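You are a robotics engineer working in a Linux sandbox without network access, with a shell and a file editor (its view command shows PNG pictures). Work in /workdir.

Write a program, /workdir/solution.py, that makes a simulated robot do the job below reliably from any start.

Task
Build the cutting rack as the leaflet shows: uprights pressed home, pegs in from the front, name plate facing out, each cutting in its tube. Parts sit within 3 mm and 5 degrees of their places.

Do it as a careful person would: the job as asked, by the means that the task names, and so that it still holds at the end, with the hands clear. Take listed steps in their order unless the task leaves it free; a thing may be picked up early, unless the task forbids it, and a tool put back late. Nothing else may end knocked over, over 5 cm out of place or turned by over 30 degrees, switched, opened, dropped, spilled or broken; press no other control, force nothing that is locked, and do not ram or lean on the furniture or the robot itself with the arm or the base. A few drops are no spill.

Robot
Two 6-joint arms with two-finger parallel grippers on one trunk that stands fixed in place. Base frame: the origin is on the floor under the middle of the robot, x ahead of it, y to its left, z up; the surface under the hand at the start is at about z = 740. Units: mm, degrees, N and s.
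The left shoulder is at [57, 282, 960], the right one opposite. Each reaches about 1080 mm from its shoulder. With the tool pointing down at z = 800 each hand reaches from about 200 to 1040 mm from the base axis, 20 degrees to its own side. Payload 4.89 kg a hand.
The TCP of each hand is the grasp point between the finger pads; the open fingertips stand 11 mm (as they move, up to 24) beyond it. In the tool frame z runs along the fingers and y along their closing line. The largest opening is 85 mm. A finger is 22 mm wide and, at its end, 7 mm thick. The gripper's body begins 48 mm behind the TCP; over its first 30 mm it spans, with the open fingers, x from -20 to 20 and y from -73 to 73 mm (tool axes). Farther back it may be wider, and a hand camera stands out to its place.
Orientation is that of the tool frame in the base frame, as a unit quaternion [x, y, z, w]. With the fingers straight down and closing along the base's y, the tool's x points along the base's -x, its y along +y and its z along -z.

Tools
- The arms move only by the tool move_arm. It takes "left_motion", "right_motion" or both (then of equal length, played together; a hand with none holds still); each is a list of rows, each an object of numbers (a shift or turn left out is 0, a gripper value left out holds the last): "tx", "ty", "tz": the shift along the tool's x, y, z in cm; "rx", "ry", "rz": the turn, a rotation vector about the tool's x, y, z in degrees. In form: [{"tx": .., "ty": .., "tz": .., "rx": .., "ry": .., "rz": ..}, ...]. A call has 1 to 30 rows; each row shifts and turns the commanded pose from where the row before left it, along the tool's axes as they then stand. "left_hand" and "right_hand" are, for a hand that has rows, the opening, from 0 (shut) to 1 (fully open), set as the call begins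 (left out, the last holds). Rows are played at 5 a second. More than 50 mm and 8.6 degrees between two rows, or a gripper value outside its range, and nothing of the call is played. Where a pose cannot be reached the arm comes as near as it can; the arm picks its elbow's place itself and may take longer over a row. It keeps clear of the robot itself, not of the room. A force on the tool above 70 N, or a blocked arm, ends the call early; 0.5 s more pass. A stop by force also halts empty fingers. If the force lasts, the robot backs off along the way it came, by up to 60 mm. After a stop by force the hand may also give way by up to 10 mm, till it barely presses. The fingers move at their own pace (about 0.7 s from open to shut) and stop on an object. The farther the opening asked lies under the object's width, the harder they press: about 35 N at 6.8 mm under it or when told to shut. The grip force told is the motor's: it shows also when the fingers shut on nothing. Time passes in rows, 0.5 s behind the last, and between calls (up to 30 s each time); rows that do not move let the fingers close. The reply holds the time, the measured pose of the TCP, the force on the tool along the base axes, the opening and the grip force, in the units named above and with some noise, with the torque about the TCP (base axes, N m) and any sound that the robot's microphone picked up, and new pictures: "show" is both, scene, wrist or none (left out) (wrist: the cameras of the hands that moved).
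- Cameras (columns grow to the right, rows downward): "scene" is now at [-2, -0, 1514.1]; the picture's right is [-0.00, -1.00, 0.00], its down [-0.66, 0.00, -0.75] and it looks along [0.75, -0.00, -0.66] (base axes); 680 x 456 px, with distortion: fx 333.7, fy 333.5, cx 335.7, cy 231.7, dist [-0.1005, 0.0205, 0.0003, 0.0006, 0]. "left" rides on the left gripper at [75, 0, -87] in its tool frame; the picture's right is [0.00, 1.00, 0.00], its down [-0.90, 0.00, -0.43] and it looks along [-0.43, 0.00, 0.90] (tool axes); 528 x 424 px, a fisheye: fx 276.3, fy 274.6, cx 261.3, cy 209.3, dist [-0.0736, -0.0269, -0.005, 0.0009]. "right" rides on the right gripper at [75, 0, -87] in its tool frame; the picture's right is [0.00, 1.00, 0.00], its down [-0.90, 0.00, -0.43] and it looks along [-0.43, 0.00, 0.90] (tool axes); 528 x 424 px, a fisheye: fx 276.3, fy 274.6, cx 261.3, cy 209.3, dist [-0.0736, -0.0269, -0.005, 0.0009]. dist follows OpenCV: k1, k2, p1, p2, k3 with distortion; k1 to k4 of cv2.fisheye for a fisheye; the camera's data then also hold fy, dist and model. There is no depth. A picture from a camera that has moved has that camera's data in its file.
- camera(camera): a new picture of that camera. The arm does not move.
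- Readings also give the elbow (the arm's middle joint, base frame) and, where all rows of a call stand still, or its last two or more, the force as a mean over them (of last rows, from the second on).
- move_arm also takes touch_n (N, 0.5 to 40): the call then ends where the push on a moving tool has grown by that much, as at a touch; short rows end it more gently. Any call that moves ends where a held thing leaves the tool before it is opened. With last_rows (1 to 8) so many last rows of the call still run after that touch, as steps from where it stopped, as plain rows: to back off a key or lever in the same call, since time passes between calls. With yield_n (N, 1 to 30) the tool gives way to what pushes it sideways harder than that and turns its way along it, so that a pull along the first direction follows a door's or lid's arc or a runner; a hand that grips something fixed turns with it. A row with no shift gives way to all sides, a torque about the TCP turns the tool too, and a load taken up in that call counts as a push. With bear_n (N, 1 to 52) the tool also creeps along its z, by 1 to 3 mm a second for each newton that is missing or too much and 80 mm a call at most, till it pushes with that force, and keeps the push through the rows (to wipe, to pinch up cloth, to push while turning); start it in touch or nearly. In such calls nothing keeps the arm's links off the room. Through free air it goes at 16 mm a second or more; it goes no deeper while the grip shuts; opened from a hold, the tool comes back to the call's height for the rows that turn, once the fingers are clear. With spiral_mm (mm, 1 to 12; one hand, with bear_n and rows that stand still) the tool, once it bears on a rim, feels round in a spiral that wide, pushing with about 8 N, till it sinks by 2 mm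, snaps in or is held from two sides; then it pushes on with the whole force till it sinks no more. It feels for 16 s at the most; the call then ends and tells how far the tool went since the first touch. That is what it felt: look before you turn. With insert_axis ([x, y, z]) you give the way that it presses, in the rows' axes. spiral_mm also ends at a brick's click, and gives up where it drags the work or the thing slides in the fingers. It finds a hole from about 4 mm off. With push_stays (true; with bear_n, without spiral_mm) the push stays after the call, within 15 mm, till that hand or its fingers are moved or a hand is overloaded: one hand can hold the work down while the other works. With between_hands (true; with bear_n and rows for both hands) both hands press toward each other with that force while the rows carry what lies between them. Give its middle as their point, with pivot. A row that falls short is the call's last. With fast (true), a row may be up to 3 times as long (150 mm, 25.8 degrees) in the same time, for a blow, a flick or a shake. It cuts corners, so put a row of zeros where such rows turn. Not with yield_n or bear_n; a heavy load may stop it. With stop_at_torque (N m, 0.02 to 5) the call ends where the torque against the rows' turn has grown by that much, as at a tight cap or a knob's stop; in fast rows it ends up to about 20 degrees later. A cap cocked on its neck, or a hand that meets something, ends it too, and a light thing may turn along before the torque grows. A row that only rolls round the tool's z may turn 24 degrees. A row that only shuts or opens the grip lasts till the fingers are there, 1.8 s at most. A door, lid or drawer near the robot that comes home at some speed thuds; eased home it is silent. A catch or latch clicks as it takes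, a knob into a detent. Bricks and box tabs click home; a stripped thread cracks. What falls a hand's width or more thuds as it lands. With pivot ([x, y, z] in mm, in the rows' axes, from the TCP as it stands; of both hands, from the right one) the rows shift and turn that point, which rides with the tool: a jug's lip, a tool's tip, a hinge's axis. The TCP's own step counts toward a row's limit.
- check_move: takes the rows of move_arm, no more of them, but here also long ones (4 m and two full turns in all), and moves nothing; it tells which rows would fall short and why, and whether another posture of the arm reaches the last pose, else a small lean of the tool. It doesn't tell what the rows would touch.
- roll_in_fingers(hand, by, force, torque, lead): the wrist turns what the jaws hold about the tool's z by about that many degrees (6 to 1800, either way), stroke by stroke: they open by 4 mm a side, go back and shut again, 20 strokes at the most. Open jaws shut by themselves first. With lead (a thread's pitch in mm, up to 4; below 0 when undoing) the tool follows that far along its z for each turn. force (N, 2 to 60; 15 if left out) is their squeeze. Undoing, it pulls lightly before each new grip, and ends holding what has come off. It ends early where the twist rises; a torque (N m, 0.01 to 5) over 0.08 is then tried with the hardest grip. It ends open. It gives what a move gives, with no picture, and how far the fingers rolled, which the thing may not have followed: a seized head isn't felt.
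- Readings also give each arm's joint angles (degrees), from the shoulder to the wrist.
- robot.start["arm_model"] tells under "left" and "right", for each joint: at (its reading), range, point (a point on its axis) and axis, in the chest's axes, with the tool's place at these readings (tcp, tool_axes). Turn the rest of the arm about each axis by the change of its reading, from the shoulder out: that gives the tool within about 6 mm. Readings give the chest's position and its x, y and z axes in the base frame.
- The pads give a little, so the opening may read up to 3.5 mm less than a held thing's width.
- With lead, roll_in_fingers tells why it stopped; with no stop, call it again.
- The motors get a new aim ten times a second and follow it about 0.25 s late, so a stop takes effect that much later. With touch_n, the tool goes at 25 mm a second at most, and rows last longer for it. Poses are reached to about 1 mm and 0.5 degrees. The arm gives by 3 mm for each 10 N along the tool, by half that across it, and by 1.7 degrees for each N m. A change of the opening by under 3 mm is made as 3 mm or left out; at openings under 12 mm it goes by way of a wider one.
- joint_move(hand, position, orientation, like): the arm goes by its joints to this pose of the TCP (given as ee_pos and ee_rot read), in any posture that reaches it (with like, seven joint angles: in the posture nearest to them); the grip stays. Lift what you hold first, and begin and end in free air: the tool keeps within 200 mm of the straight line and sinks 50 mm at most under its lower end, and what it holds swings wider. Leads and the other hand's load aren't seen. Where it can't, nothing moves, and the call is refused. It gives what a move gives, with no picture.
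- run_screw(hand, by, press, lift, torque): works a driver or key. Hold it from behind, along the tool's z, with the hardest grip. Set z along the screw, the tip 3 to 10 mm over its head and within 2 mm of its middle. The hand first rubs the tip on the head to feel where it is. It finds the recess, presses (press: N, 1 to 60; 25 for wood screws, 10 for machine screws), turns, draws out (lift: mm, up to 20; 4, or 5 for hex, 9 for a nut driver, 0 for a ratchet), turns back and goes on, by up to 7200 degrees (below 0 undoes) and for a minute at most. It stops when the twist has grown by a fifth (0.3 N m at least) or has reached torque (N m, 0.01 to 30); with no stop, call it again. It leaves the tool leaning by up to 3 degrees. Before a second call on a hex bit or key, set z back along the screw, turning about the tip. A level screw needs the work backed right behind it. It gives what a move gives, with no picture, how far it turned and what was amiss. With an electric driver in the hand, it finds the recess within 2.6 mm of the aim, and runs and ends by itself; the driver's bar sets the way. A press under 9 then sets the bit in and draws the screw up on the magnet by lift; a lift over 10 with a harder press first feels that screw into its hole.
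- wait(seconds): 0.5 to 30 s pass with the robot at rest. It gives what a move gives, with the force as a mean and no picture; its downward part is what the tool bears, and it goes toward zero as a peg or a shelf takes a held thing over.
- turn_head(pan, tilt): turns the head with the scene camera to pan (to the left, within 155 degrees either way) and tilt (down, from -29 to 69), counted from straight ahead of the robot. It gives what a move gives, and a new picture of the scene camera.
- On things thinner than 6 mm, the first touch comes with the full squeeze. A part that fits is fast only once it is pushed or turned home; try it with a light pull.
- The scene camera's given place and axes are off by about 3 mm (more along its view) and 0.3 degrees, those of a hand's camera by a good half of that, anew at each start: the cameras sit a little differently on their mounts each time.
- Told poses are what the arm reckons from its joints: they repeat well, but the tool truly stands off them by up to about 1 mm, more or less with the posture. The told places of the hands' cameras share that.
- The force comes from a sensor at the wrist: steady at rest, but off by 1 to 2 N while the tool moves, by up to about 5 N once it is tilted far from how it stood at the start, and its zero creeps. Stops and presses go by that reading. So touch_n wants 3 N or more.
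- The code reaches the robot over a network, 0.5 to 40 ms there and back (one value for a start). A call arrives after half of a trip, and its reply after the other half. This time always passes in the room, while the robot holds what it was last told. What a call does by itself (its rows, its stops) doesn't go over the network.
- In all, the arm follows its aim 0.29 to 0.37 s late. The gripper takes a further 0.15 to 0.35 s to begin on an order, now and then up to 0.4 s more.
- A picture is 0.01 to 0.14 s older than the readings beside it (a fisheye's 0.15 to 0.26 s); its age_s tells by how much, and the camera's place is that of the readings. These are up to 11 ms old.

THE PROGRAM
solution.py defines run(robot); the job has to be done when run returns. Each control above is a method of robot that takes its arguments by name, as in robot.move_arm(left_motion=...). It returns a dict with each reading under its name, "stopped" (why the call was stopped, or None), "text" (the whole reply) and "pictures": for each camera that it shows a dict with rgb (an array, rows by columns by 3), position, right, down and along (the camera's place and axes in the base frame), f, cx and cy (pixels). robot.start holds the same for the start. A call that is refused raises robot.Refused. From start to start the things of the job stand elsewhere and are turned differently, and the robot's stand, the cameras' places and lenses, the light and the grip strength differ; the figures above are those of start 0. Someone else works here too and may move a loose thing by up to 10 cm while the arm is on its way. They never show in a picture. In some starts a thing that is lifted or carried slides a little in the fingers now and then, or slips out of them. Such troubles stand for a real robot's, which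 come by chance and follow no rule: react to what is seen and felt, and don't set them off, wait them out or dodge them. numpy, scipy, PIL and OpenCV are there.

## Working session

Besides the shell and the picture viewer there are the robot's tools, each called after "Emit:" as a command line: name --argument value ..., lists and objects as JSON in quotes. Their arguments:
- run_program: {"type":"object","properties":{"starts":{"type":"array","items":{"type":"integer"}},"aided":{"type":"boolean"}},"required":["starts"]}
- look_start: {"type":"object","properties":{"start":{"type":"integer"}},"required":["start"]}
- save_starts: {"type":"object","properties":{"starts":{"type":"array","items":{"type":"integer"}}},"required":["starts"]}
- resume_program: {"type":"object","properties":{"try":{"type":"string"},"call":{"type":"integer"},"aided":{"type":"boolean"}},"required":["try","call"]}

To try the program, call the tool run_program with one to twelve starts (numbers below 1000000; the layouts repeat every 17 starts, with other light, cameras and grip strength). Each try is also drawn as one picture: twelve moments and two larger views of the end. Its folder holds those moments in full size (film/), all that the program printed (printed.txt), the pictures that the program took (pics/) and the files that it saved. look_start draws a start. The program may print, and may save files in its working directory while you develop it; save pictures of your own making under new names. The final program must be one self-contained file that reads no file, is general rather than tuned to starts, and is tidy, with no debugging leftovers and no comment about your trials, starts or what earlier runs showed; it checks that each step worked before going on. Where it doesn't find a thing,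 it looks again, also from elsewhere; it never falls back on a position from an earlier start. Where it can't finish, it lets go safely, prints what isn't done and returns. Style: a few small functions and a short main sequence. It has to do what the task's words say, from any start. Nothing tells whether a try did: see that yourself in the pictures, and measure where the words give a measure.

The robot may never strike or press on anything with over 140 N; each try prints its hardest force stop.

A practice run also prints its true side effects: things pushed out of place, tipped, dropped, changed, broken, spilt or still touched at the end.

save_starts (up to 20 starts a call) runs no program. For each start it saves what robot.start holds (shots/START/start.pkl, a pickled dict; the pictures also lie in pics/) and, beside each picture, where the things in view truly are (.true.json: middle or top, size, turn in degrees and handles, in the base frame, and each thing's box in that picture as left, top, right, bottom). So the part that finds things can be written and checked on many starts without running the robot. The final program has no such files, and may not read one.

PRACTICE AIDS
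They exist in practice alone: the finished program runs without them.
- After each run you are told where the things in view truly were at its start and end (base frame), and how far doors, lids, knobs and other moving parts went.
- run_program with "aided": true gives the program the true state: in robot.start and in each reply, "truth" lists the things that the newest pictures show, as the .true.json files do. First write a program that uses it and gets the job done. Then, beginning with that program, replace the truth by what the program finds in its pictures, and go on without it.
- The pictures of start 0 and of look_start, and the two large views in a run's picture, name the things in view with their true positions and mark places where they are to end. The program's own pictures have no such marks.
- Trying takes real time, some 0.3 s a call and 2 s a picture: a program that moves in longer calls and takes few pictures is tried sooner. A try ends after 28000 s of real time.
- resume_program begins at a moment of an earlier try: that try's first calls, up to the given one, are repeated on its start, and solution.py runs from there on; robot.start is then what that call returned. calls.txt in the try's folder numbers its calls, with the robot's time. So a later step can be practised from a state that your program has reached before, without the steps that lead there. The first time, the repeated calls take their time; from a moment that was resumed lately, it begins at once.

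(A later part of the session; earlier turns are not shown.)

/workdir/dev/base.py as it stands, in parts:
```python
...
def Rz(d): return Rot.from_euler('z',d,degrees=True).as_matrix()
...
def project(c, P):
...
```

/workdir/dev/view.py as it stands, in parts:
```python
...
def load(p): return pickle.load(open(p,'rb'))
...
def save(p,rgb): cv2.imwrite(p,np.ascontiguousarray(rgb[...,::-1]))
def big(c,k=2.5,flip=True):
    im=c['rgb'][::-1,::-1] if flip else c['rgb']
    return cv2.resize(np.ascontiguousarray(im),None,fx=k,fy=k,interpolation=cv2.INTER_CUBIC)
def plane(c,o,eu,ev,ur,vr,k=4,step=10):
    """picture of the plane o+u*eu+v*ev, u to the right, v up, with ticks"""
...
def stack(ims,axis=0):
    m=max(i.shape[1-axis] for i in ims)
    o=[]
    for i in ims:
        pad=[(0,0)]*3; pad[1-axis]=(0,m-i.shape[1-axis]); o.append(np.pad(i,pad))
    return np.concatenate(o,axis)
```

```bash
cd /workdir; cat runs/004_start0/printed.txt | cut -c1-190 | head -42; python3 - <<'E'
import sys; sys.path.insert(0,'/workdir/dev')
from view import *
r='/workdir/runs/004_start0/'
def grid(names,out,k=1.25,n=3):
    L=[big(load(r+x+'.pkl'),k) for x in names]
    save('/workdir/tmp/'+out,stack([stack(L[i:i+n],1) for i in range(0,len(L),n)]))
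grid(['upL0','upL1','upL2','cutL0','cutL1','peg0','peg1','plate2','cutR0'],'a.png')
grid(['gripx85','gripx58','gripx25','gripy85','gripy25','own0'],'b.png')
E
```

```text
right go [ 650 -400 1100] err [ 0.8  1.1 -0.5] rot [ 0.   -0.11  0.  ] F [-1.0, 0.7, 0.3] J [-11.1, 11.6, 0.0, 83.5, 95.2, 90.0, -11.1] t 2.4
left go [820  70 930] err [-0.2 -0.5  0.5] rot [0.11 0.11 0.  ] F [-0.3, 0.0, 0.2] J [15.6, 52.5, 0.0, 44.2, 96.6, 90.1, 15.6] t 4.6
left go [820  70 900] err [ 0.4  0.3 -0.5] rot [0. 0. 0.] F [0.1, 0.0, -0.4] J [15.5, 53.3, 0.0, 47.3, 100.6, 90.0, 15.5] t 5.6
left go [820  70 830] err [-0.2  0.1  0.4] rot [0. 0. 0.] F [0.4, 0.0, 0.3] J [15.5, 56.4, 0.0, 52.0, 108.3, 90.0, 15.5] t 6.6
left go [820  70 900] err [ 0.2  0.3 -0.2] rot [-0.02 -0.26  0.03] F [0.7, 0.4, -0.6] J [15.5, 53.1, 0.0, 47.8, 101.1, 90.1, 60.6] t 8.4
left go [820  70 900] err [-0.2 -0.3 -0.2] rot [0.   0.16 0.08] F [0.2, 0.0, 0.4] J [15.6, 53.3, 0.0, 47.3, 100.5, 90.0, 105.7] t 10.2
left go [820  70 900] err [-0.2 -0.3 -0.1] rot [0.   0.16 0.  ] F [0.2, -0.1, 0.2] J [15.6, 53.3, 0.0, 47.3, 100.5, 90.0, 105.5] t 11.0
left go [820  70 830] err [-0.3 -0.3  0. ] rot [0.08 0.08 0.  ] F [0.7, 0.3, 0.3] J [15.5, 56.5, 0.0, 51.8, 108.1, 90.0, 105.5] t 12.0
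left go [820  70 900] err [0.3 0.5 0.1] rot [-0.04 -0.11  0.01] F [0.2, 0.4, -0.8] J [15.5, 53.2, 0.0, 47.5, 100.8, 89.9, 155.4] t 14.1
left go [820  70 900] err [0.3 0.6 0.3] rot [ 1.5000e-01 -6.0000e-02 -1.5504e+02] F [0.2, 0.3, 0.3] J [15.5, 53.2, 0.0, 47.5, 100.8, 90.0, 175.3] t 15.4
left go [820  70 900] err [0.4 1.6 0. ] rot [ 9.0000e-02 -9.0000e-02 -1.1015e+02] F [0.2, 0.1, -0.2] J [15.4, 53.1, 0.0, 47.6, 100.9, 90.0, 175.2] t 16.2
left go [820  70 900] err [0.5 2.7 0. ] rot [  -0.28   -0.66 -109.7 ] F [0.2, -0.2, -0.2] J [15.2, 52.9, 0.0, 48.1, 101.2, 89.5, 175.5] t 17.0
left go [820  70 830] err [ 1.2  3.8 70.2] rot [  -0.28   -0.66 -109.7 ] F [-0.2, 0.0, 0.3] J [15.1, 53.0, 0.0, 47.9, 101.1, 89.5, 175.4] t 17.8
left go [820  70 900] err [1.2 3.8 0.2] rot [ -0.48  -0.43 -59.7 ] F [0.1, -0.2, 0.1] J [15.1, 53.0, 0.0, 47.9, 101.2, 89.5, 175.4] t 18.6
left go [820  70 960] err [  1.3   4.7 -60. ] rot [   0.2    -0.95 -179.69] F [0.1, 0.1, 0.2] J [15.0, 52.9, 0.0, 48.1, 101.2, 89.5, 175.3] t 19.4
left go [820  70 960] err [-0.2 -0.2 -0.2] rot [-0.37  0.18 -0.25] F [0.3, -0.1, -0.5] J [15.4, 51.8, 0.0, 41.2, 93.0, 89.6, 75.1] t 22.6
left go [924.5 284.8 920.5] err [-0.9  1.3  0.9] rot [-0.24 -0.05  0.24] F [-0.3, 0.1, -0.6] J [7.9, 62.9, 0.0, 30.7, 94.7, 119.8, 87.9] t 24.6
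left go [904.9 286.1 927.3] err [-0.1 -0.8  0.5] rot [ 0.39 -0.4   0.03] F [-0.1, 0.9, -1.1] J [7.0, 49.4, 0.0, 60.0, 127.3, 115.1, 52.9] t 26.0
left go [ 820  250 1000] err [ 0.4 -0.1  0.8] rot [-0.11  0.34  0.11] F [0.6, 0.7, -0.3] J [2.7, 40.9, 0.0, 54.6, 95.3, 89.9, 2.7] t 28.4
left go [896.3 316.  948.4] err [-0.   0.7 -0.9] rot [-0.11 -0.04 -0.02] F [0.0, 1.0, 0.4] J [-2.4, 42.3, 0.0, 67.7, 130.0, 89.0, -2.3] t 29.9
left go [ 700  450 1000] err [ 0.3 -0.4 -0.3] rot [ 0.   -0.34 -0.11] F [1.1, 0.4, -0.6] J [-14.7, 20.8, 0.0, 86.5, 107.7, 89.9, -14.9] t 31.9
left go [867.  447.  907.9] err [-0.3  0.5 -0.1] rot [0.18 0.38 0.19] F [0.6, 1.2, -0.1] J [-14.2, 38.9, 0.0, 92.5, 170.1, 81.2, -11.0] t 33.7
left go [879.  462.1 910.2] err [-0.3 -0.3  0.2] rot [-0.29 -0.1  -0.08] F [1.0, 0.2, 0.8] J [-21.2, 41.5, 0.0, 79.6, 139.8, 59.5, -56.1] t 35.5
left go [760 500 950] err [ 0.1  0.5 -0.4] rot [ 0.23 -0.23 -0.23] F [0.4, 0.1, 0.1] J [-17.5, 31.4, 0.0, 78.2, 109.9, 90.1, -17.7] t 37.7
left go [847.9 463.  805.1] err [-0.4  0.2 -0.3] rot [0.23 0.11 0.23] F [-0.1, 0.3, -0.2] J [-12.9, 50.9, 0.0, 66.6, 117.5, 90.2, -12.7] t 40.1
left go [823.7 456.2 811.9] err [ 0.2  0.4 -1.2] rot [-0.25  0.17 -0.01] F [1.0, 0.1, 0.7] J [-18.8, 44.2, 0.0, 83.4, 134.8, 71.2, -67.6] t 42.9
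left go [ 700  450 1000] err [ 0.  -0.8  1.3] rot [ 0.34  0.11 -0.34] F [0.2, -0.2, -0.1] J [-14.6, 21.0, 0.0, 85.9, 106.8, 90.3, -14.9] t 45.1
left go [ 650  400 1100] err [ 0.1  0.6 -0.7] rot [-0.23 -0.23  0.23] F [0.0, 0.0, -0.7] J [-11.3, 11.3, 0.0, 83.9, 95.4, 89.8, -11.1] t 46.5
right go [810  20 930] err [-0.9  0.4 -0.7] rot [-0.11  0.    0.  ] F [-0.7, 0.3, 0.3] J [21.6, 59.7, 0.0, 30.8, 90.4, 90.1, 21.6] t 49.5
right go [810  20 900] err [ 0.1 -0.4  0.5] rot [0.11 0.11 0.  ] F [-0.2, 0.3, 1.1] J [21.5, 60.1, 0.0, 34.2, 94.3, 89.9, 21.5] t 50.3
right go [810  20 830] err [ 0.5 -0.7 -0.2] rot [0.   0.11 0.  ] F [-1.0, 0.2, 1.4] J [21.5, 62.5, 0.0, 40.0, 102.3, 89.9, 21.4] t 51.3
right go [810  20 900] err [-0.3 -0.8 -0.6] rot [ 0.19 -0.17  0.03] F [-1.5, 1.6, 0.9] J [21.5, 59.7, 0.0, 35.1, 95.0, 89.9, -23.5] t 53.9
right go [810  20 900] err [-0.3 -0.1  0.8] rot [-0.16  0.    0.  ] F [-0.3, 0.3, 0.3] J [21.6, 60.1, 0.0, 34.2, 94.2, 90.2, -68.4] t 55.8
right go [810  20 900] err [-0.6  0.8 -0.2] rot [-0.24  0.08 -0.16] F [-0.8, 0.2, -0.1] J [21.6, 60.2, 0.0, 34.1, 94.2, 90.2, -68.2] t 56.6
right go [810  20 830] err [ 0.7 -0.5  0.5] rot [0.32 0.16 0.4 ] F [-0.6, 0.2, 0.7] J [21.4, 62.4, 0.0, 40.1, 102.5, 89.7, -69.0] t 57.6
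right go [810  20 900] err [-0.1  0.6 -1.2] rot [-0.04 -0.11  0.01] F [-0.8, 0.5, 1.1] J [21.6, 60.1, 0.0, 34.4, 94.6, 90.1, -118.4] t 59.6
right go [810  20 900] err [-0.2  0.6  0. ] rot [ 7.0000e-02 -1.8000e-01 -1.1786e+02] F [-0.9, 1.0, 0.4] J [21.6, 60.0, 0.0, 34.5, 94.6, 90.1, -175.5] t 61.8
right go [810  20 900] err [-1.2  1.6 -0.4] rot [  0.    -0.17 -72.98] F [-0.3, 0.8, 0.9] J [21.7, 59.9, 0.0, 34.7, 94.7, 90.1, -175.3] t 62.6
right go [810  20 900] err [-1.2  1.6 -0.3] rot [ -0.35  -0.52 -72.98] F [-0.6, 0.5, -0.1] J [21.8, 60.2, 0.0, 34.1, 94.2, 90.6, -175.2] t 63.4
right go [810  20 830] err [-1.3  2.9 69.8] rot [ -0.35  -0.52 -72.98] F [-1.3, 0.5, 0.3] J [21.9, 60.3, 0.0, 33.9, 94.1, 90.6, -175.1] t 64.2
right go [810  20 900] err [-1.4  3.8 -0.3] rot [ -0.5   -0.31 -22.98] F [-1.0, 1.1, 0.4] J [22.0, 60.4, 0.0, 33.6, 94.0, 90.6, -175.0] t 65.0
right go [780  20 980] err [ 27.4   3.8 -80.3] rot [   0.44   -0.99 -142.5 ] F [-1.1, -0.3, 0.2] J [22.0, 59.8, 0.0, 35.0, 95.2, 90.7, -175.5] t 65.9
```

View /workdir/tmp/a.png

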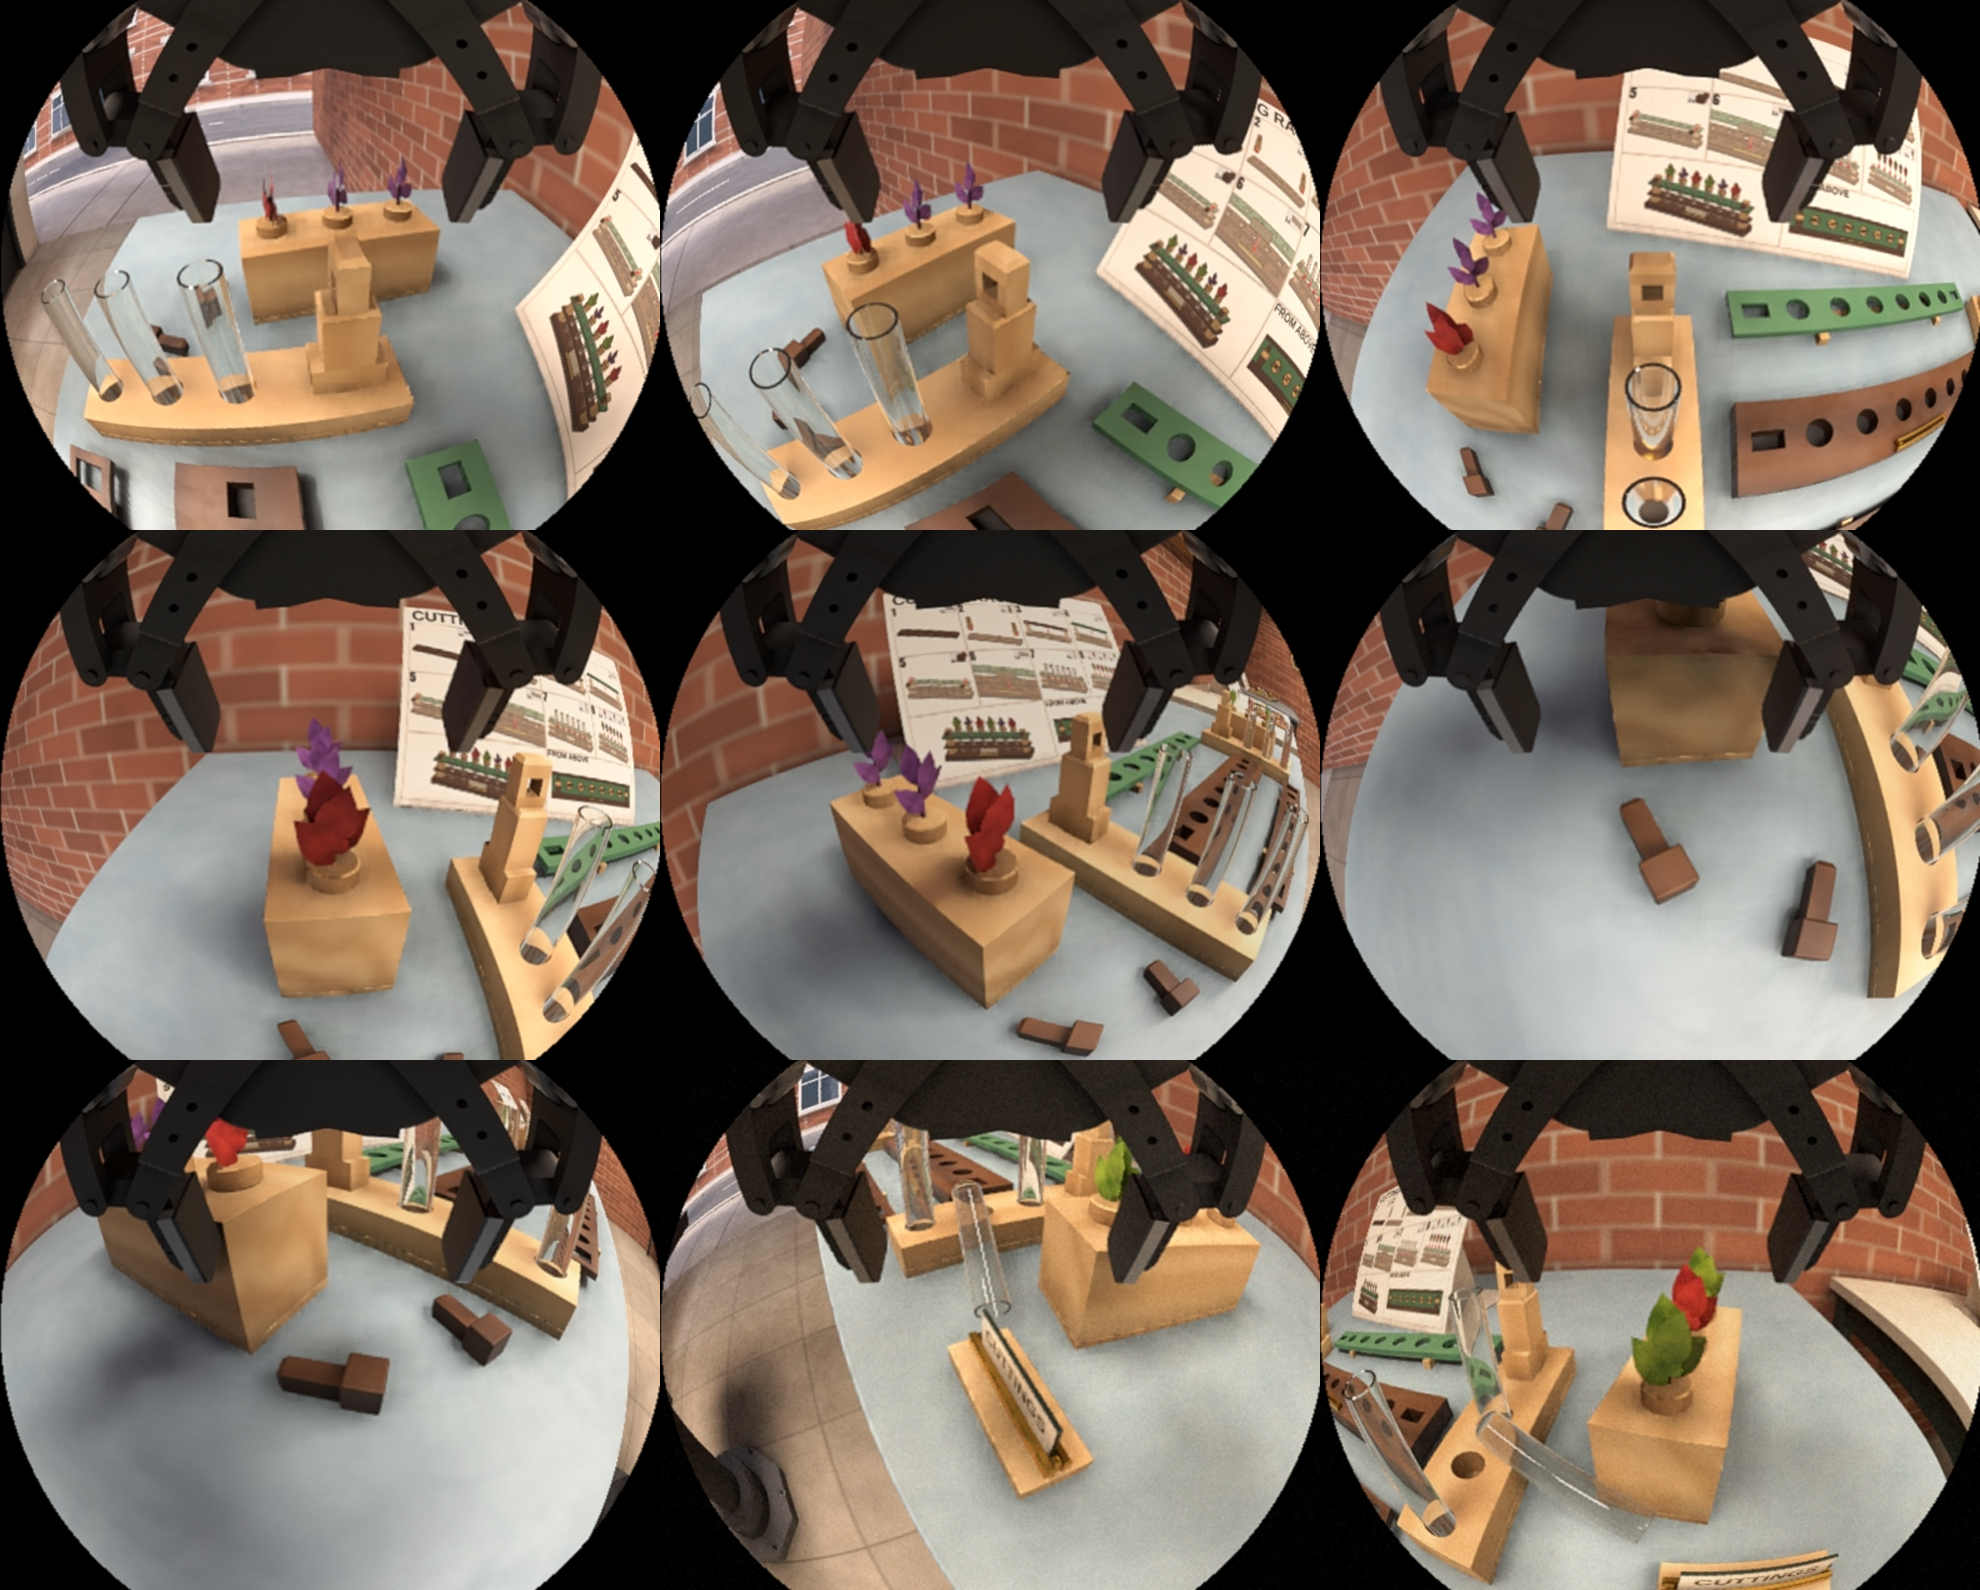

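View /workdir/tmp/b.png

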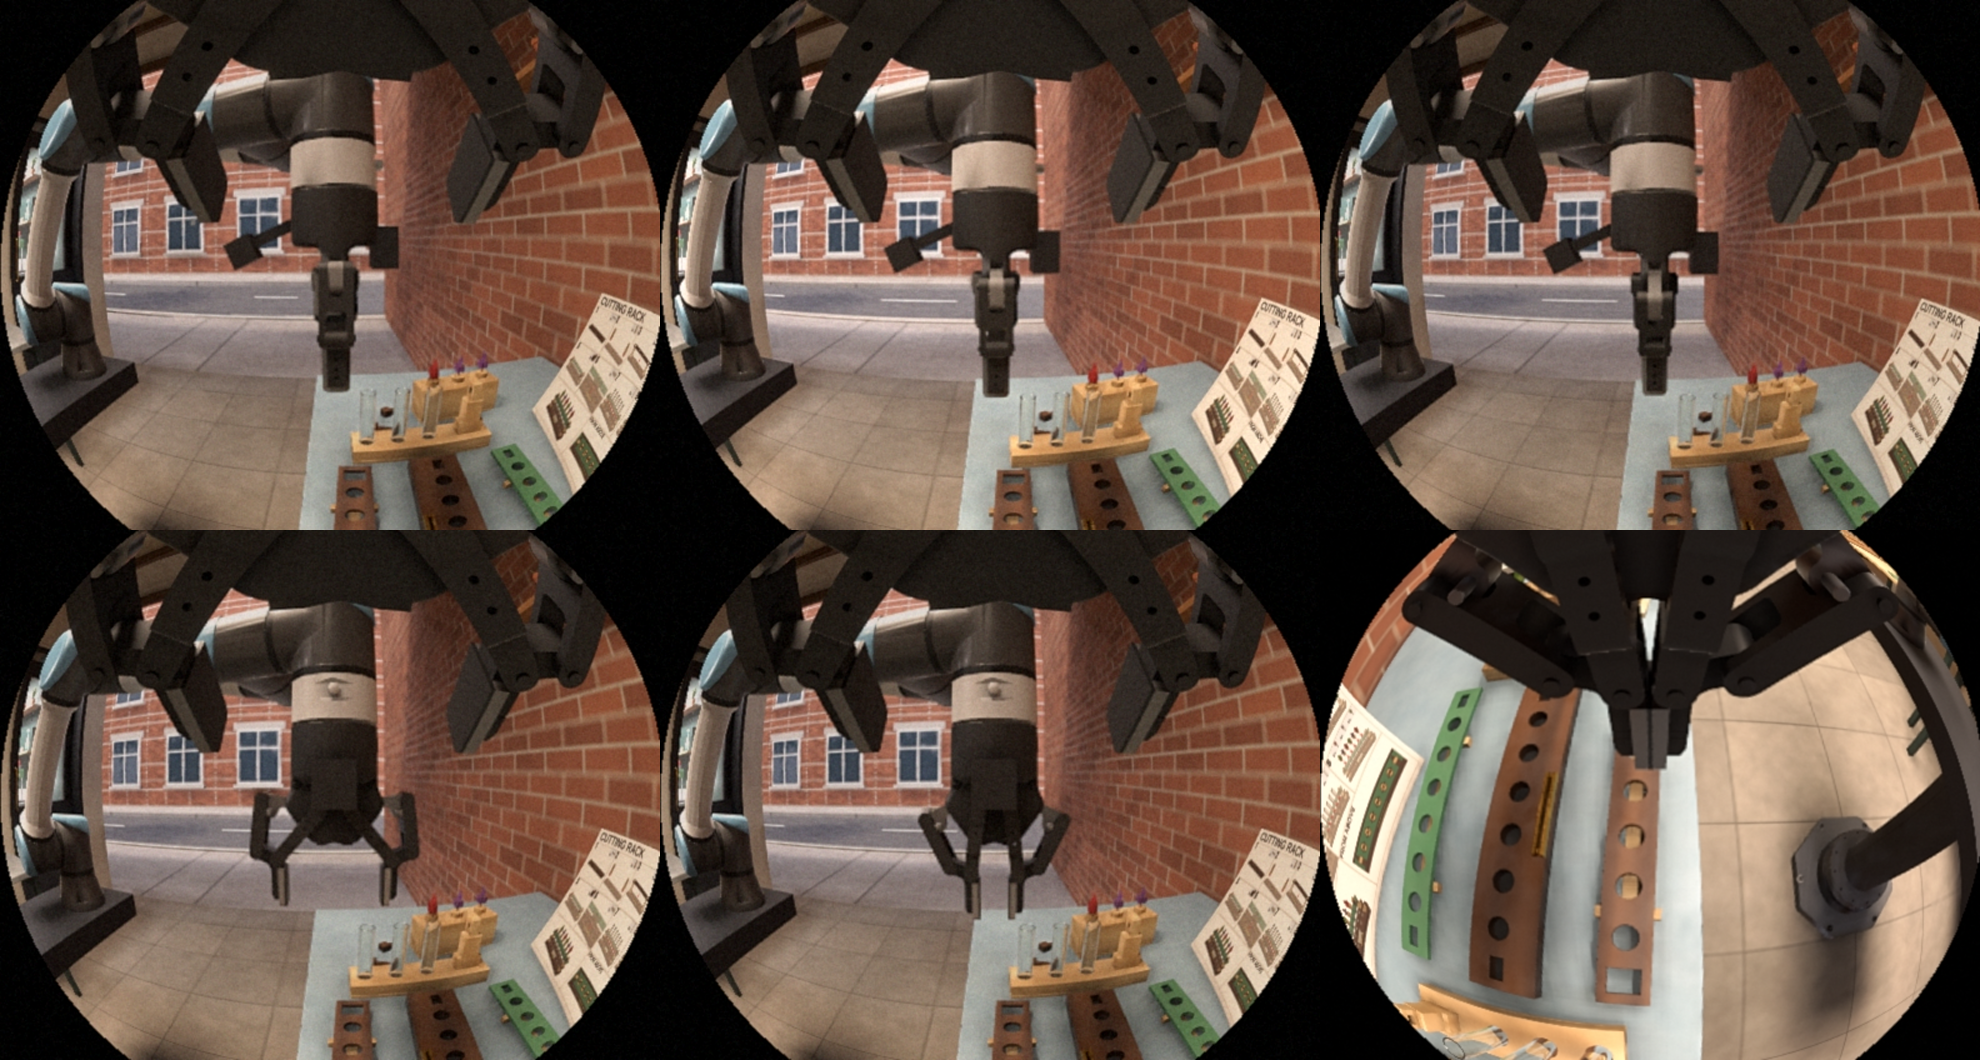

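```bash
cd /workdir; python3 - <<'E'
import sys; sys.path.insert(0,'/workdir/dev')
from view import *
r='/workdir/runs/004_start0/'
def br(im): return np.clip(255*(im/255.)**0.6,0,255).astype(np.uint8)
a=[]
for n in ['gripx58','gripy85','gripy58','gripy25']:
    c=load(r+n+'.pkl'); p=np.array(c['read']['left_ee_pos'])
    a.append(br(plane(c,p,[1,0,0],[0,0,1],(-110,90) if n[4]=='x' else (-85,85),(-30,260),k=2.8)))
b=[]
c=load(r+'upL0.pkl'); b.append(plane(c,[930,316-13,740],[1,0,0],[0,0,1],(-100,60),(-5,150),k=5))
c=load(r+'upL2.pkl'); b.append(plane(c,[930-8,316,740],[0,-1,0],[0,0,1],(-40,40),(-5,150),k=5))
c=load(r+'cutL0.pkl'); b.append(plane(c,[897,447,740],[0.087,-1,0],[0,0,1],(-45,45),(-5,150),k=5))
save('/workdir/tmp/a.png',stack([stack(a,1),stack(b,1)]))
E
```

```text
(no output)
```

View /workdir/tmp/a.png

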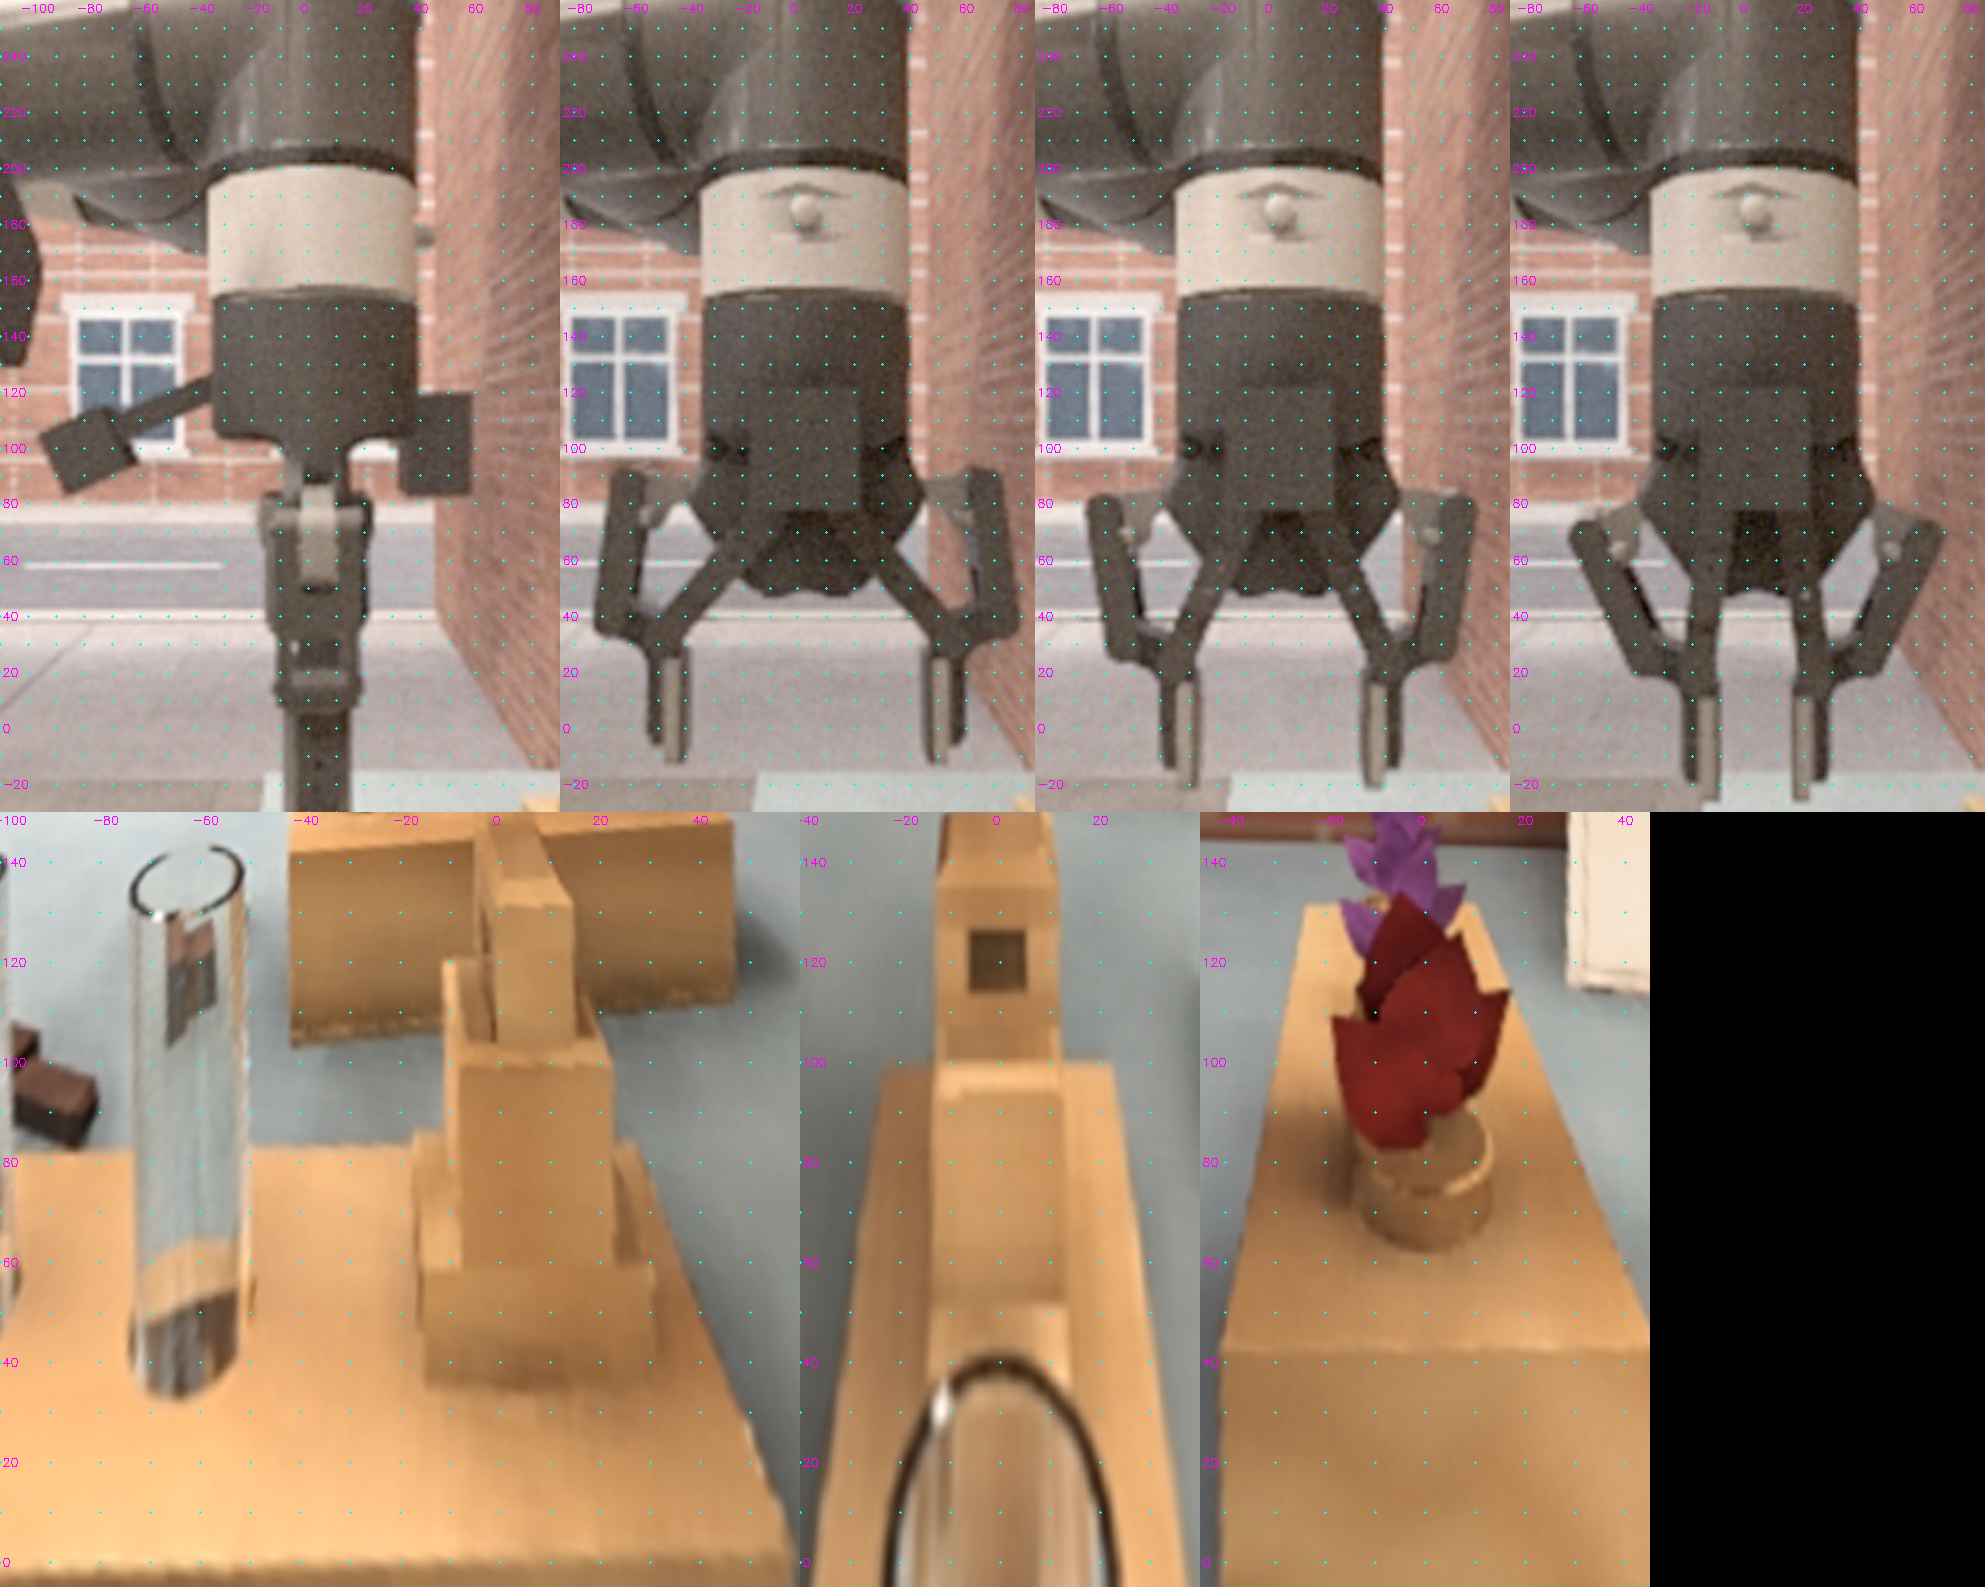

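```bash
cd /workdir; cat > dev/fit.py <<'E'
import sys; sys.path.insert(0,'/workdir/dev')
from view import *
from scipy.optimize import least_squares
from scipy.ndimage import gaussian_filter1d
def T4(p=(0,0,0),R=None):
    T=np.eye(4); T[:3,3]=p
    if R is not None: T[:3,:3]=R
    return T
def flat(x,y,z,yaw): return T4([x,y,z],Rz(yaw))
def ap(T,P): return P@T[:3,:3].T+T[:3,3]
def tool(c,h): return T4(c['read'][h+'_ee_pos'],Rot.from_quat(c['read'][h+'_ee_rot']).as_matrix())
def corr(c,x):
    """x: shift (cam axes, mm), rotvec (deg), optional df%, dcx, dcy"""
    A=np.stack([c['right'],c['down'],c['along']],1); u,_,vt=np.linalg.svd(A); A=u@vt
    B=A@Rot.from_rotvec(x[3:6],degrees=True).as_matrix()
    d=dict(c); d['position']=c['position']+A@x[:3]; d['right'],d['down'],d['along']=B.T
    if len(x)>6: d['f']=c['f']*(1+x[6]/100); d['fy']=c['fy']*(1+x[6]/100); d['cx']=c['cx']+x[7]; d['cy']=c['cy']+x[8]
    return d
def line(a,b,n1,n2,n):
    a=np.array(a,float);b=np.array(b,float); t=(np.arange(n)+.5)/n*.86+.07
    P=a+t[:,None]*(b-a); T=(b-a)/np.linalg.norm(b-a)
    return np.concatenate([P,np.tile(np.r_[T,n1,n2],(n,1))],1)
def box(lo,hi,n=(8,8,4),bottom=True,top=True):
    E=[]; I=np.eye(3); b=[lo,hi]
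    for k in range(3):
        i,j=(k+1)%3,(k+2)%3
        for si in (0,1):
            for sj in (0,1):
                a=np.zeros(3); a[i]=b[si][i]; a[j]=b[sj][j]; a[k]=lo[k]; e=a.copy(); e[k]=hi[k]
                low=(i==2 and si==0) or (j==2 and sj==0); high=(i==2 and si==1) or (j==2 and sj==1)
                if (low and not bottom) or (high and not top) or n[k]==0: continue
                E.append(line(a,e,I[i]*(2*si-1),I[j]*(2*sj-1),n[k]))
    return np.concatenate(E)
def circ(x,y,z,r,n=24):
    a=np.arange(n)*2*np.pi/n; c,s=np.cos(a),np.sin(a); o=np.zeros(n)
    return np.stack([x+r*c,y+r*s,z+o,-s,c,o,o,o,o+1,o,o,o+1],1)
def rect(x,y,z,w,h,n=5):
    q=[(x-w/2,y-h/2,z),(x+w/2,y-h/2,z),(x+w/2,y+h/2,z),(x-w/2,y+h/2,z)]
    return np.concatenate([line(q[i],q[(i+1)%4],[0,0,1],[0,0,1],n) for i in range(4)])
def hits(o,P,T,lo,hi):
    Ti=np.linalg.inv(T); o=ap(Ti,o); d=ap(Ti,P)-o
    with np.errstate(divide='ignore',invalid='ignore'):
        a,b=(np.array(lo)-o)/d,(np.array(hi)-o)/d
    t0=np.minimum(a,b).max(1); t1=np.maximum(a,b).min(1)
    return (t0<t1)&(t0<1)&(t1>0)
def gmask(c):
    """picture mask for the open gripper, crude"""
    g=cv2.GaussianBlur(c['rgb'].max(2),(0,0),1.5)
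    m=np.zeros(g.shape,np.uint8); cv2.circle(m,(int(c['cx']),int(c['cy'])),252,1,-1)
    m[:6]=0
    poly=np.array([[0,290],[100,280],[130,235],[185,235],[185,345],[335,345],[335,235],[390,235],[420,280],[528,290],[528,424],[0,424]])
    cv2.fillPoly(m,[poly],0); return m
def feat(c):
    im=c['rgb'].astype(np.float32); return im
def search(c,E,T,r,occ=(),mask=None):
    P=ap(T,E[:,:3]); R=T[:3,:3]; v=c['position']-P; v/=np.linalg.norm(v,axis=1,keepdims=True)
    f1=(E[:,6:9]@R.T*v).sum(1); f2=(E[:,9:12]@R.T*v).sum(1)
    ok=(np.maximum(f1,f2)>0.15)
    for To,lo,hi in occ: ok&=~hits(c['position'],P+v*1.0,To,lo,hi)
    uv=project(c,P); t=project(c,P+E[:,3:6]@R.T*.5)-uv; t/=np.linalg.norm(t,axis=1,keepdims=True)+1e-9
    n=np.stack([-t[:,1],t[:,0]],1)
    m=gmask(c) if mask is None else mask
    iu=np.round(uv).astype(int); ins=(iu[:,0]>=0)&(iu[:,0]<m.shape[1])&(iu[:,1]>=0)&(iu[:,1]<m.shape[0])
    ok&=ins; ok[ins]&=m[iu[ins,1],iu[ins,0]]>0
    s=np.arange(-r-2,r+2.01,.25); im=feat(c); prof=0
    for k in (-1,0,1):
        q=(uv[:,None]+s[None,:,None]*n[:,None]+k*t[:,None]).astype(np.float32)
        prof=prof+cv2.remap(im,q[...,0],q[...,1],cv2.INTER_CUBIC)/3
    g=np.linalg.norm(gaussian_filter1d(prof,2.0,axis=1,order=1),axis=2)*4
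    pk=np.zeros_like(g); pk[:,1:-1]=g[:,1:-1]*((g[:,1:-1]>=g[:,:-2])&(g[:,1:-1]>g[:,2:])); pk[:,np.abs(s)>r]=0
    i=np.clip((pk*np.exp(-.5*(s/(r*.6))**2)).argmax(1),1,len(s)-2); a=np.arange(len(P))
    d=(g[a,i-1]-g[a,i+1])/(2*(g[a,i-1]-2*g[a,i]+g[a,i+1])-1e-9)
    st=pk[a,i]; ok&=st>4
    return ok,uv+n*(s[i]+.25*np.clip(d,-1,1))[:,None],n,st
def solve(views,model,x0,prior,rs=(8,5,3,2,1.5),verbose=True):
    """model(x,i)-> (cam, E, T, occ)"""
    x=np.array(x0,float); x0=x.copy(); prior=np.array(prior,float)
    for r in rs:
        M=[]
        for i in range(views):
            c,E,T,occ=model(x,i); M.append(search(c,E,T,r,occ,c.get('mask')))
        def res(x):
            o=[]
            for i,(ok,q,n,st) in enumerate(M):
                c,E,T,_=model(x,i)
                o.append(((project(c,ap(T,E[ok,:3]))-q[ok])*n[ok]).sum(1)*np.minimum(st[ok]/15,1))
            return np.concatenate(o+[(x-x0)/prior*.3])
        s=least_squares(res,x,loss='cauchy',f_scale=max(.3,r/6),max_nfev=12,x_scale=np.minimum(prior,1)); x=s.x
    if verbose: print('n',len(s.fun),'mad px',np.median(np.abs(s.fun)).round(3))
    return x,M
def draw(c,E,T,M=None,k=3):
    im=big(c,k,False); uv=project(c,ap(T,E[:,:3]))
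    for i,p in enumerate(uv):
        if M is not None and not M[0][i]: continue
        cv2.circle(im,tuple(np.round((p+.5)*k-.5).astype(int)),1,(0,255,255),-1)
        if M is not None: cv2.circle(im,tuple(np.round((M[1][i]+.5)*k-.5).astype(int)),1,(255,0,255),-1)
    return np.ascontiguousarray(im[::-1,::-1])
E
cat > dev/c1.py <<'E'
from fit import *
np.set_printoptions(precision=2,suppress=True,linewidth=160)
r='/workdir/runs/004_start0/'
def base(d):
    H,v,rad,pitch,mx,mw,mh,L,W=d
    return np.concatenate([box((-L,-W,0),(L,W,H),(40,10,0),bottom=False)]+[circ(pitch*(i-2.5),v,H,rad) for i in range(6)]+[rect(s*mx,v,H,mw,mh) for s in(-1,1)])
def rail(d):
    rad,mw,mh=d
    return np.concatenate([box((-200,-26,12),(200,26,20),(40,8,0),bottom=False)]+[circ(52*(i-2.5),0,20,rad) for i in range(6)]+[rect(s*175,0,20,mw,mh) for s in(-1,1)])
out={}
for h,tag in (('left','L'),('right','R')):
  V=[load(r+f'cal{tag}{i}.pkl') for i in range(7)]
  for intr in (0,1):
    def model(x,i):
        return corr(V[i],x[:9]),base(x[12:]),flat(x[9],x[10],740,x[11]),[]
    x0=[0]*9+[846,56,-93]+[24,5,13,52,175,27,17,200,40]
    pr=[3,3,3,.5,.5,.5]+([1,3,3] if intr else [1e-3]*3)+[10,10,3]+[1e-3,1,1,1,1,1,1,1,1]
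    x,M=solve(len(V),model,x0,pr,rs=(10,7,5,3,2,1.5))
    print(h,x[:9],x[9:12],x[12:])
    if not intr: out[h]=x[:6]; xx=x
    # per view pose
  for i in range(len(V)):
    y,_=solve(1,lambda y,j:(corr(V[i],xx[:6]),base(xx[12:]),flat(y[0],y[1],y[2],y[3]),[]),[xx[9],xx[10],740,xx[11]],[10]*4,rs=(3,2,1.5),verbose=False)
    print('  view',i,y)
  save(f'/workdir/tmp/{tag}.png',stack([draw(*model(x,i)[:3],M[i],1.8) for i in (1,4)],1))
pickle.dump(out,open('/workdir/tmp/cal0.pkl','wb'))
E
cd dev; time python3 c1.py
```

```text
n 1689 mad px 0.383
left [-37.37  10.59  -2.71   0.24  12.26 -24.28   0.    -0.    -0.  ] [851.2   69.13 -65.42] [ 24.     5.04  13.39  53.09 178.87  27.12  17.02 204.34  40.95]
n 1695 mad px 0.319
left [-27.8    6.44  -5.37  -0.41   8.4  -17.87   0.51  -2.71   2.09] [850.59  65.34 -72.5 ] [ 24.     5.06  13.33  52.98 177.96  26.41  16.97 202.77  40.71]
  view 0 [851.83  68.31 740.67 -65.6 ]
  view 1 [850.39  68.96 741.07 -65.71]
  view 2 [850.53  68.76 740.02 -64.82]
  view 3 [850.94  69.29 739.47 -65.01]
  view 4 [851.08  69.16 740.23 -65.5 ]
  view 5 [850.93  69.16 739.39 -65.34]
  view 6 [851.66  69.28 740.09 -65.58]
n 1707 mad px 0.279
right [ 3.48 -0.29  2.36 -0.08 -0.36  0.02 -0.   -0.   -0.  ] [846.05  56.24 -92.76] [ 24.     4.99  12.93  51.26 173.05  26.34  16.47 197.46  39.38]
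n 1707 mad px 0.269
right [ 3.32 -0.01  2.71  0.06 -0.63 -0.18 -0.08 -1.46 -0.27] [845.9   56.35 -92.56] [ 24.     4.99  12.91  51.23 172.92  26.27  16.42 197.31  39.35]
  view 0 [846.56  56.46 740.13 -92.78]
  view 1 [846.03  56.09 739.93 -92.74]
  view 2 [845.85  55.63 739.14 -92.74]
  view 3 [845.74  55.74 740.46 -92.69]
  view 4 [846.18  56.41 740.62 -92.89]
  view 5 [846.05  56.43 739.32 -92.7 ]
  view 6 [845.98  56.49 739.61 -92.81]
real	0m19.557s
user	0m34.170s
sys	0m0.136s
```

```bash
cd /workdir/dev; python3 - <<'E'
s=open('fit.py').read()
a=s.index("        s=least_squares("); b=s.index("    return x,M")
s=s[:a]+'''        for it in range(4):
            e=res(x); J=np.stack([(res(x+np.eye(len(x))[k]*1e-3)-e)/1e-3 if prior[k]>2e-3 else e*0 for k in range(len(x))],1)
            w=1/(1+(e/max(.4,r/5))**2)/4
            x=x-np.linalg.solve(J.T@(J*w[:,None])+np.diag(1/prior**2),J.T@(w*e)+(x-x0)/prior**2)
    if verbose: print('n',len(e),'mad px',np.median(np.abs(e)).round(3))
'''+s[b:]
s=s.replace("np.concatenate(o+[(x-x0)/prior*.3])","np.concatenate(o)")
open('fit.py','w').write(s)
s=open('c1.py').read()
s=s.replace("for i in range(7)]","for i in range(7)]+[load('/workdir/runs/003_start0/'+n+'.pkl') for n in (['top0','top1','top4'] if tag=='L' else ['rtop2'])]")
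s=s.replace("[1e-3,1,1,1,1,1,1,1,1]","[1e-3,1,1,1e-3,1,1,1,1,1]")
open('c1.py','w').write(s)
E
time python3 c1.py
```

```text
n 2353 mad px 0.384
left [-1.82  1.74 -2.2   0.09  0.42 -0.13  0.    0.    0.  ] [846.31  55.92 -92.27] [ 24.     5.04  13.06  52.   175.18  26.7   16.73 200.    39.99]
n 2349 mad px 0.385
left [-1.72  1.55 -1.22  0.08  0.06 -0.15 -0.32 -1.5  -0.17] [846.3   55.97 -92.28] [ 24.     5.03  13.05  52.   175.23  26.7   16.74 200.06  39.98]
  view 0 [847.34  53.81 741.84 -92.34]
  view 1 [845.76  56.14 740.85 -92.39]
  view 2 [846.05  56.13 740.8  -91.71]
  view 3 [846.54  55.84 740.14 -91.91]
  view 4 [846.21  55.73 739.49 -92.39]
  view 5 [846.12  56.24 739.9  -92.22]
  view 6 [846.78  55.84 740.55 -92.42]
  view 7 [846.06  53.47 740.98 -92.33]
  view 8 [846.31  57.06 738.58 -92.41]
  view 9 [846.37  55.5  739.52 -92.32]
n 1929 mad px 0.344
right [ 2.79 -0.28 -0.94 -0.15 -0.19 -0.06  0.    0.    0.  ] [846.59  56.74 -92.63] [ 24.     5.09  13.09  52.   175.39  26.85  16.76 200.16  39.91]
n 1935 mad px 0.316
right [ 3.04 -0.41  0.57 -0.08 -0.36 -0.04 -0.47 -0.45 -0.36] [846.58  56.77 -92.68] [ 24.     5.08  13.07  52.   175.49  26.89  16.73 200.3   39.9 ]
  view 0 [846.84  57.13 739.89 -92.69]
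  view 1 [846.21  56.59 741.   -92.68]
  view 2 [846.23  56.15 739.13 -92.65]
  view 3 [846.2   56.26 740.38 -92.55]
  view 4 [846.79  56.85 741.45 -92.74]
  view 5 [846.59  57.04 739.08 -92.55]
  view 6 [846.46  57.13 739.32 -92.69]
  view 7 [846.89  56.27 737.77 -92.64]
real	0m12.069s
user	0m16.924s
sys	0m0.076s
```

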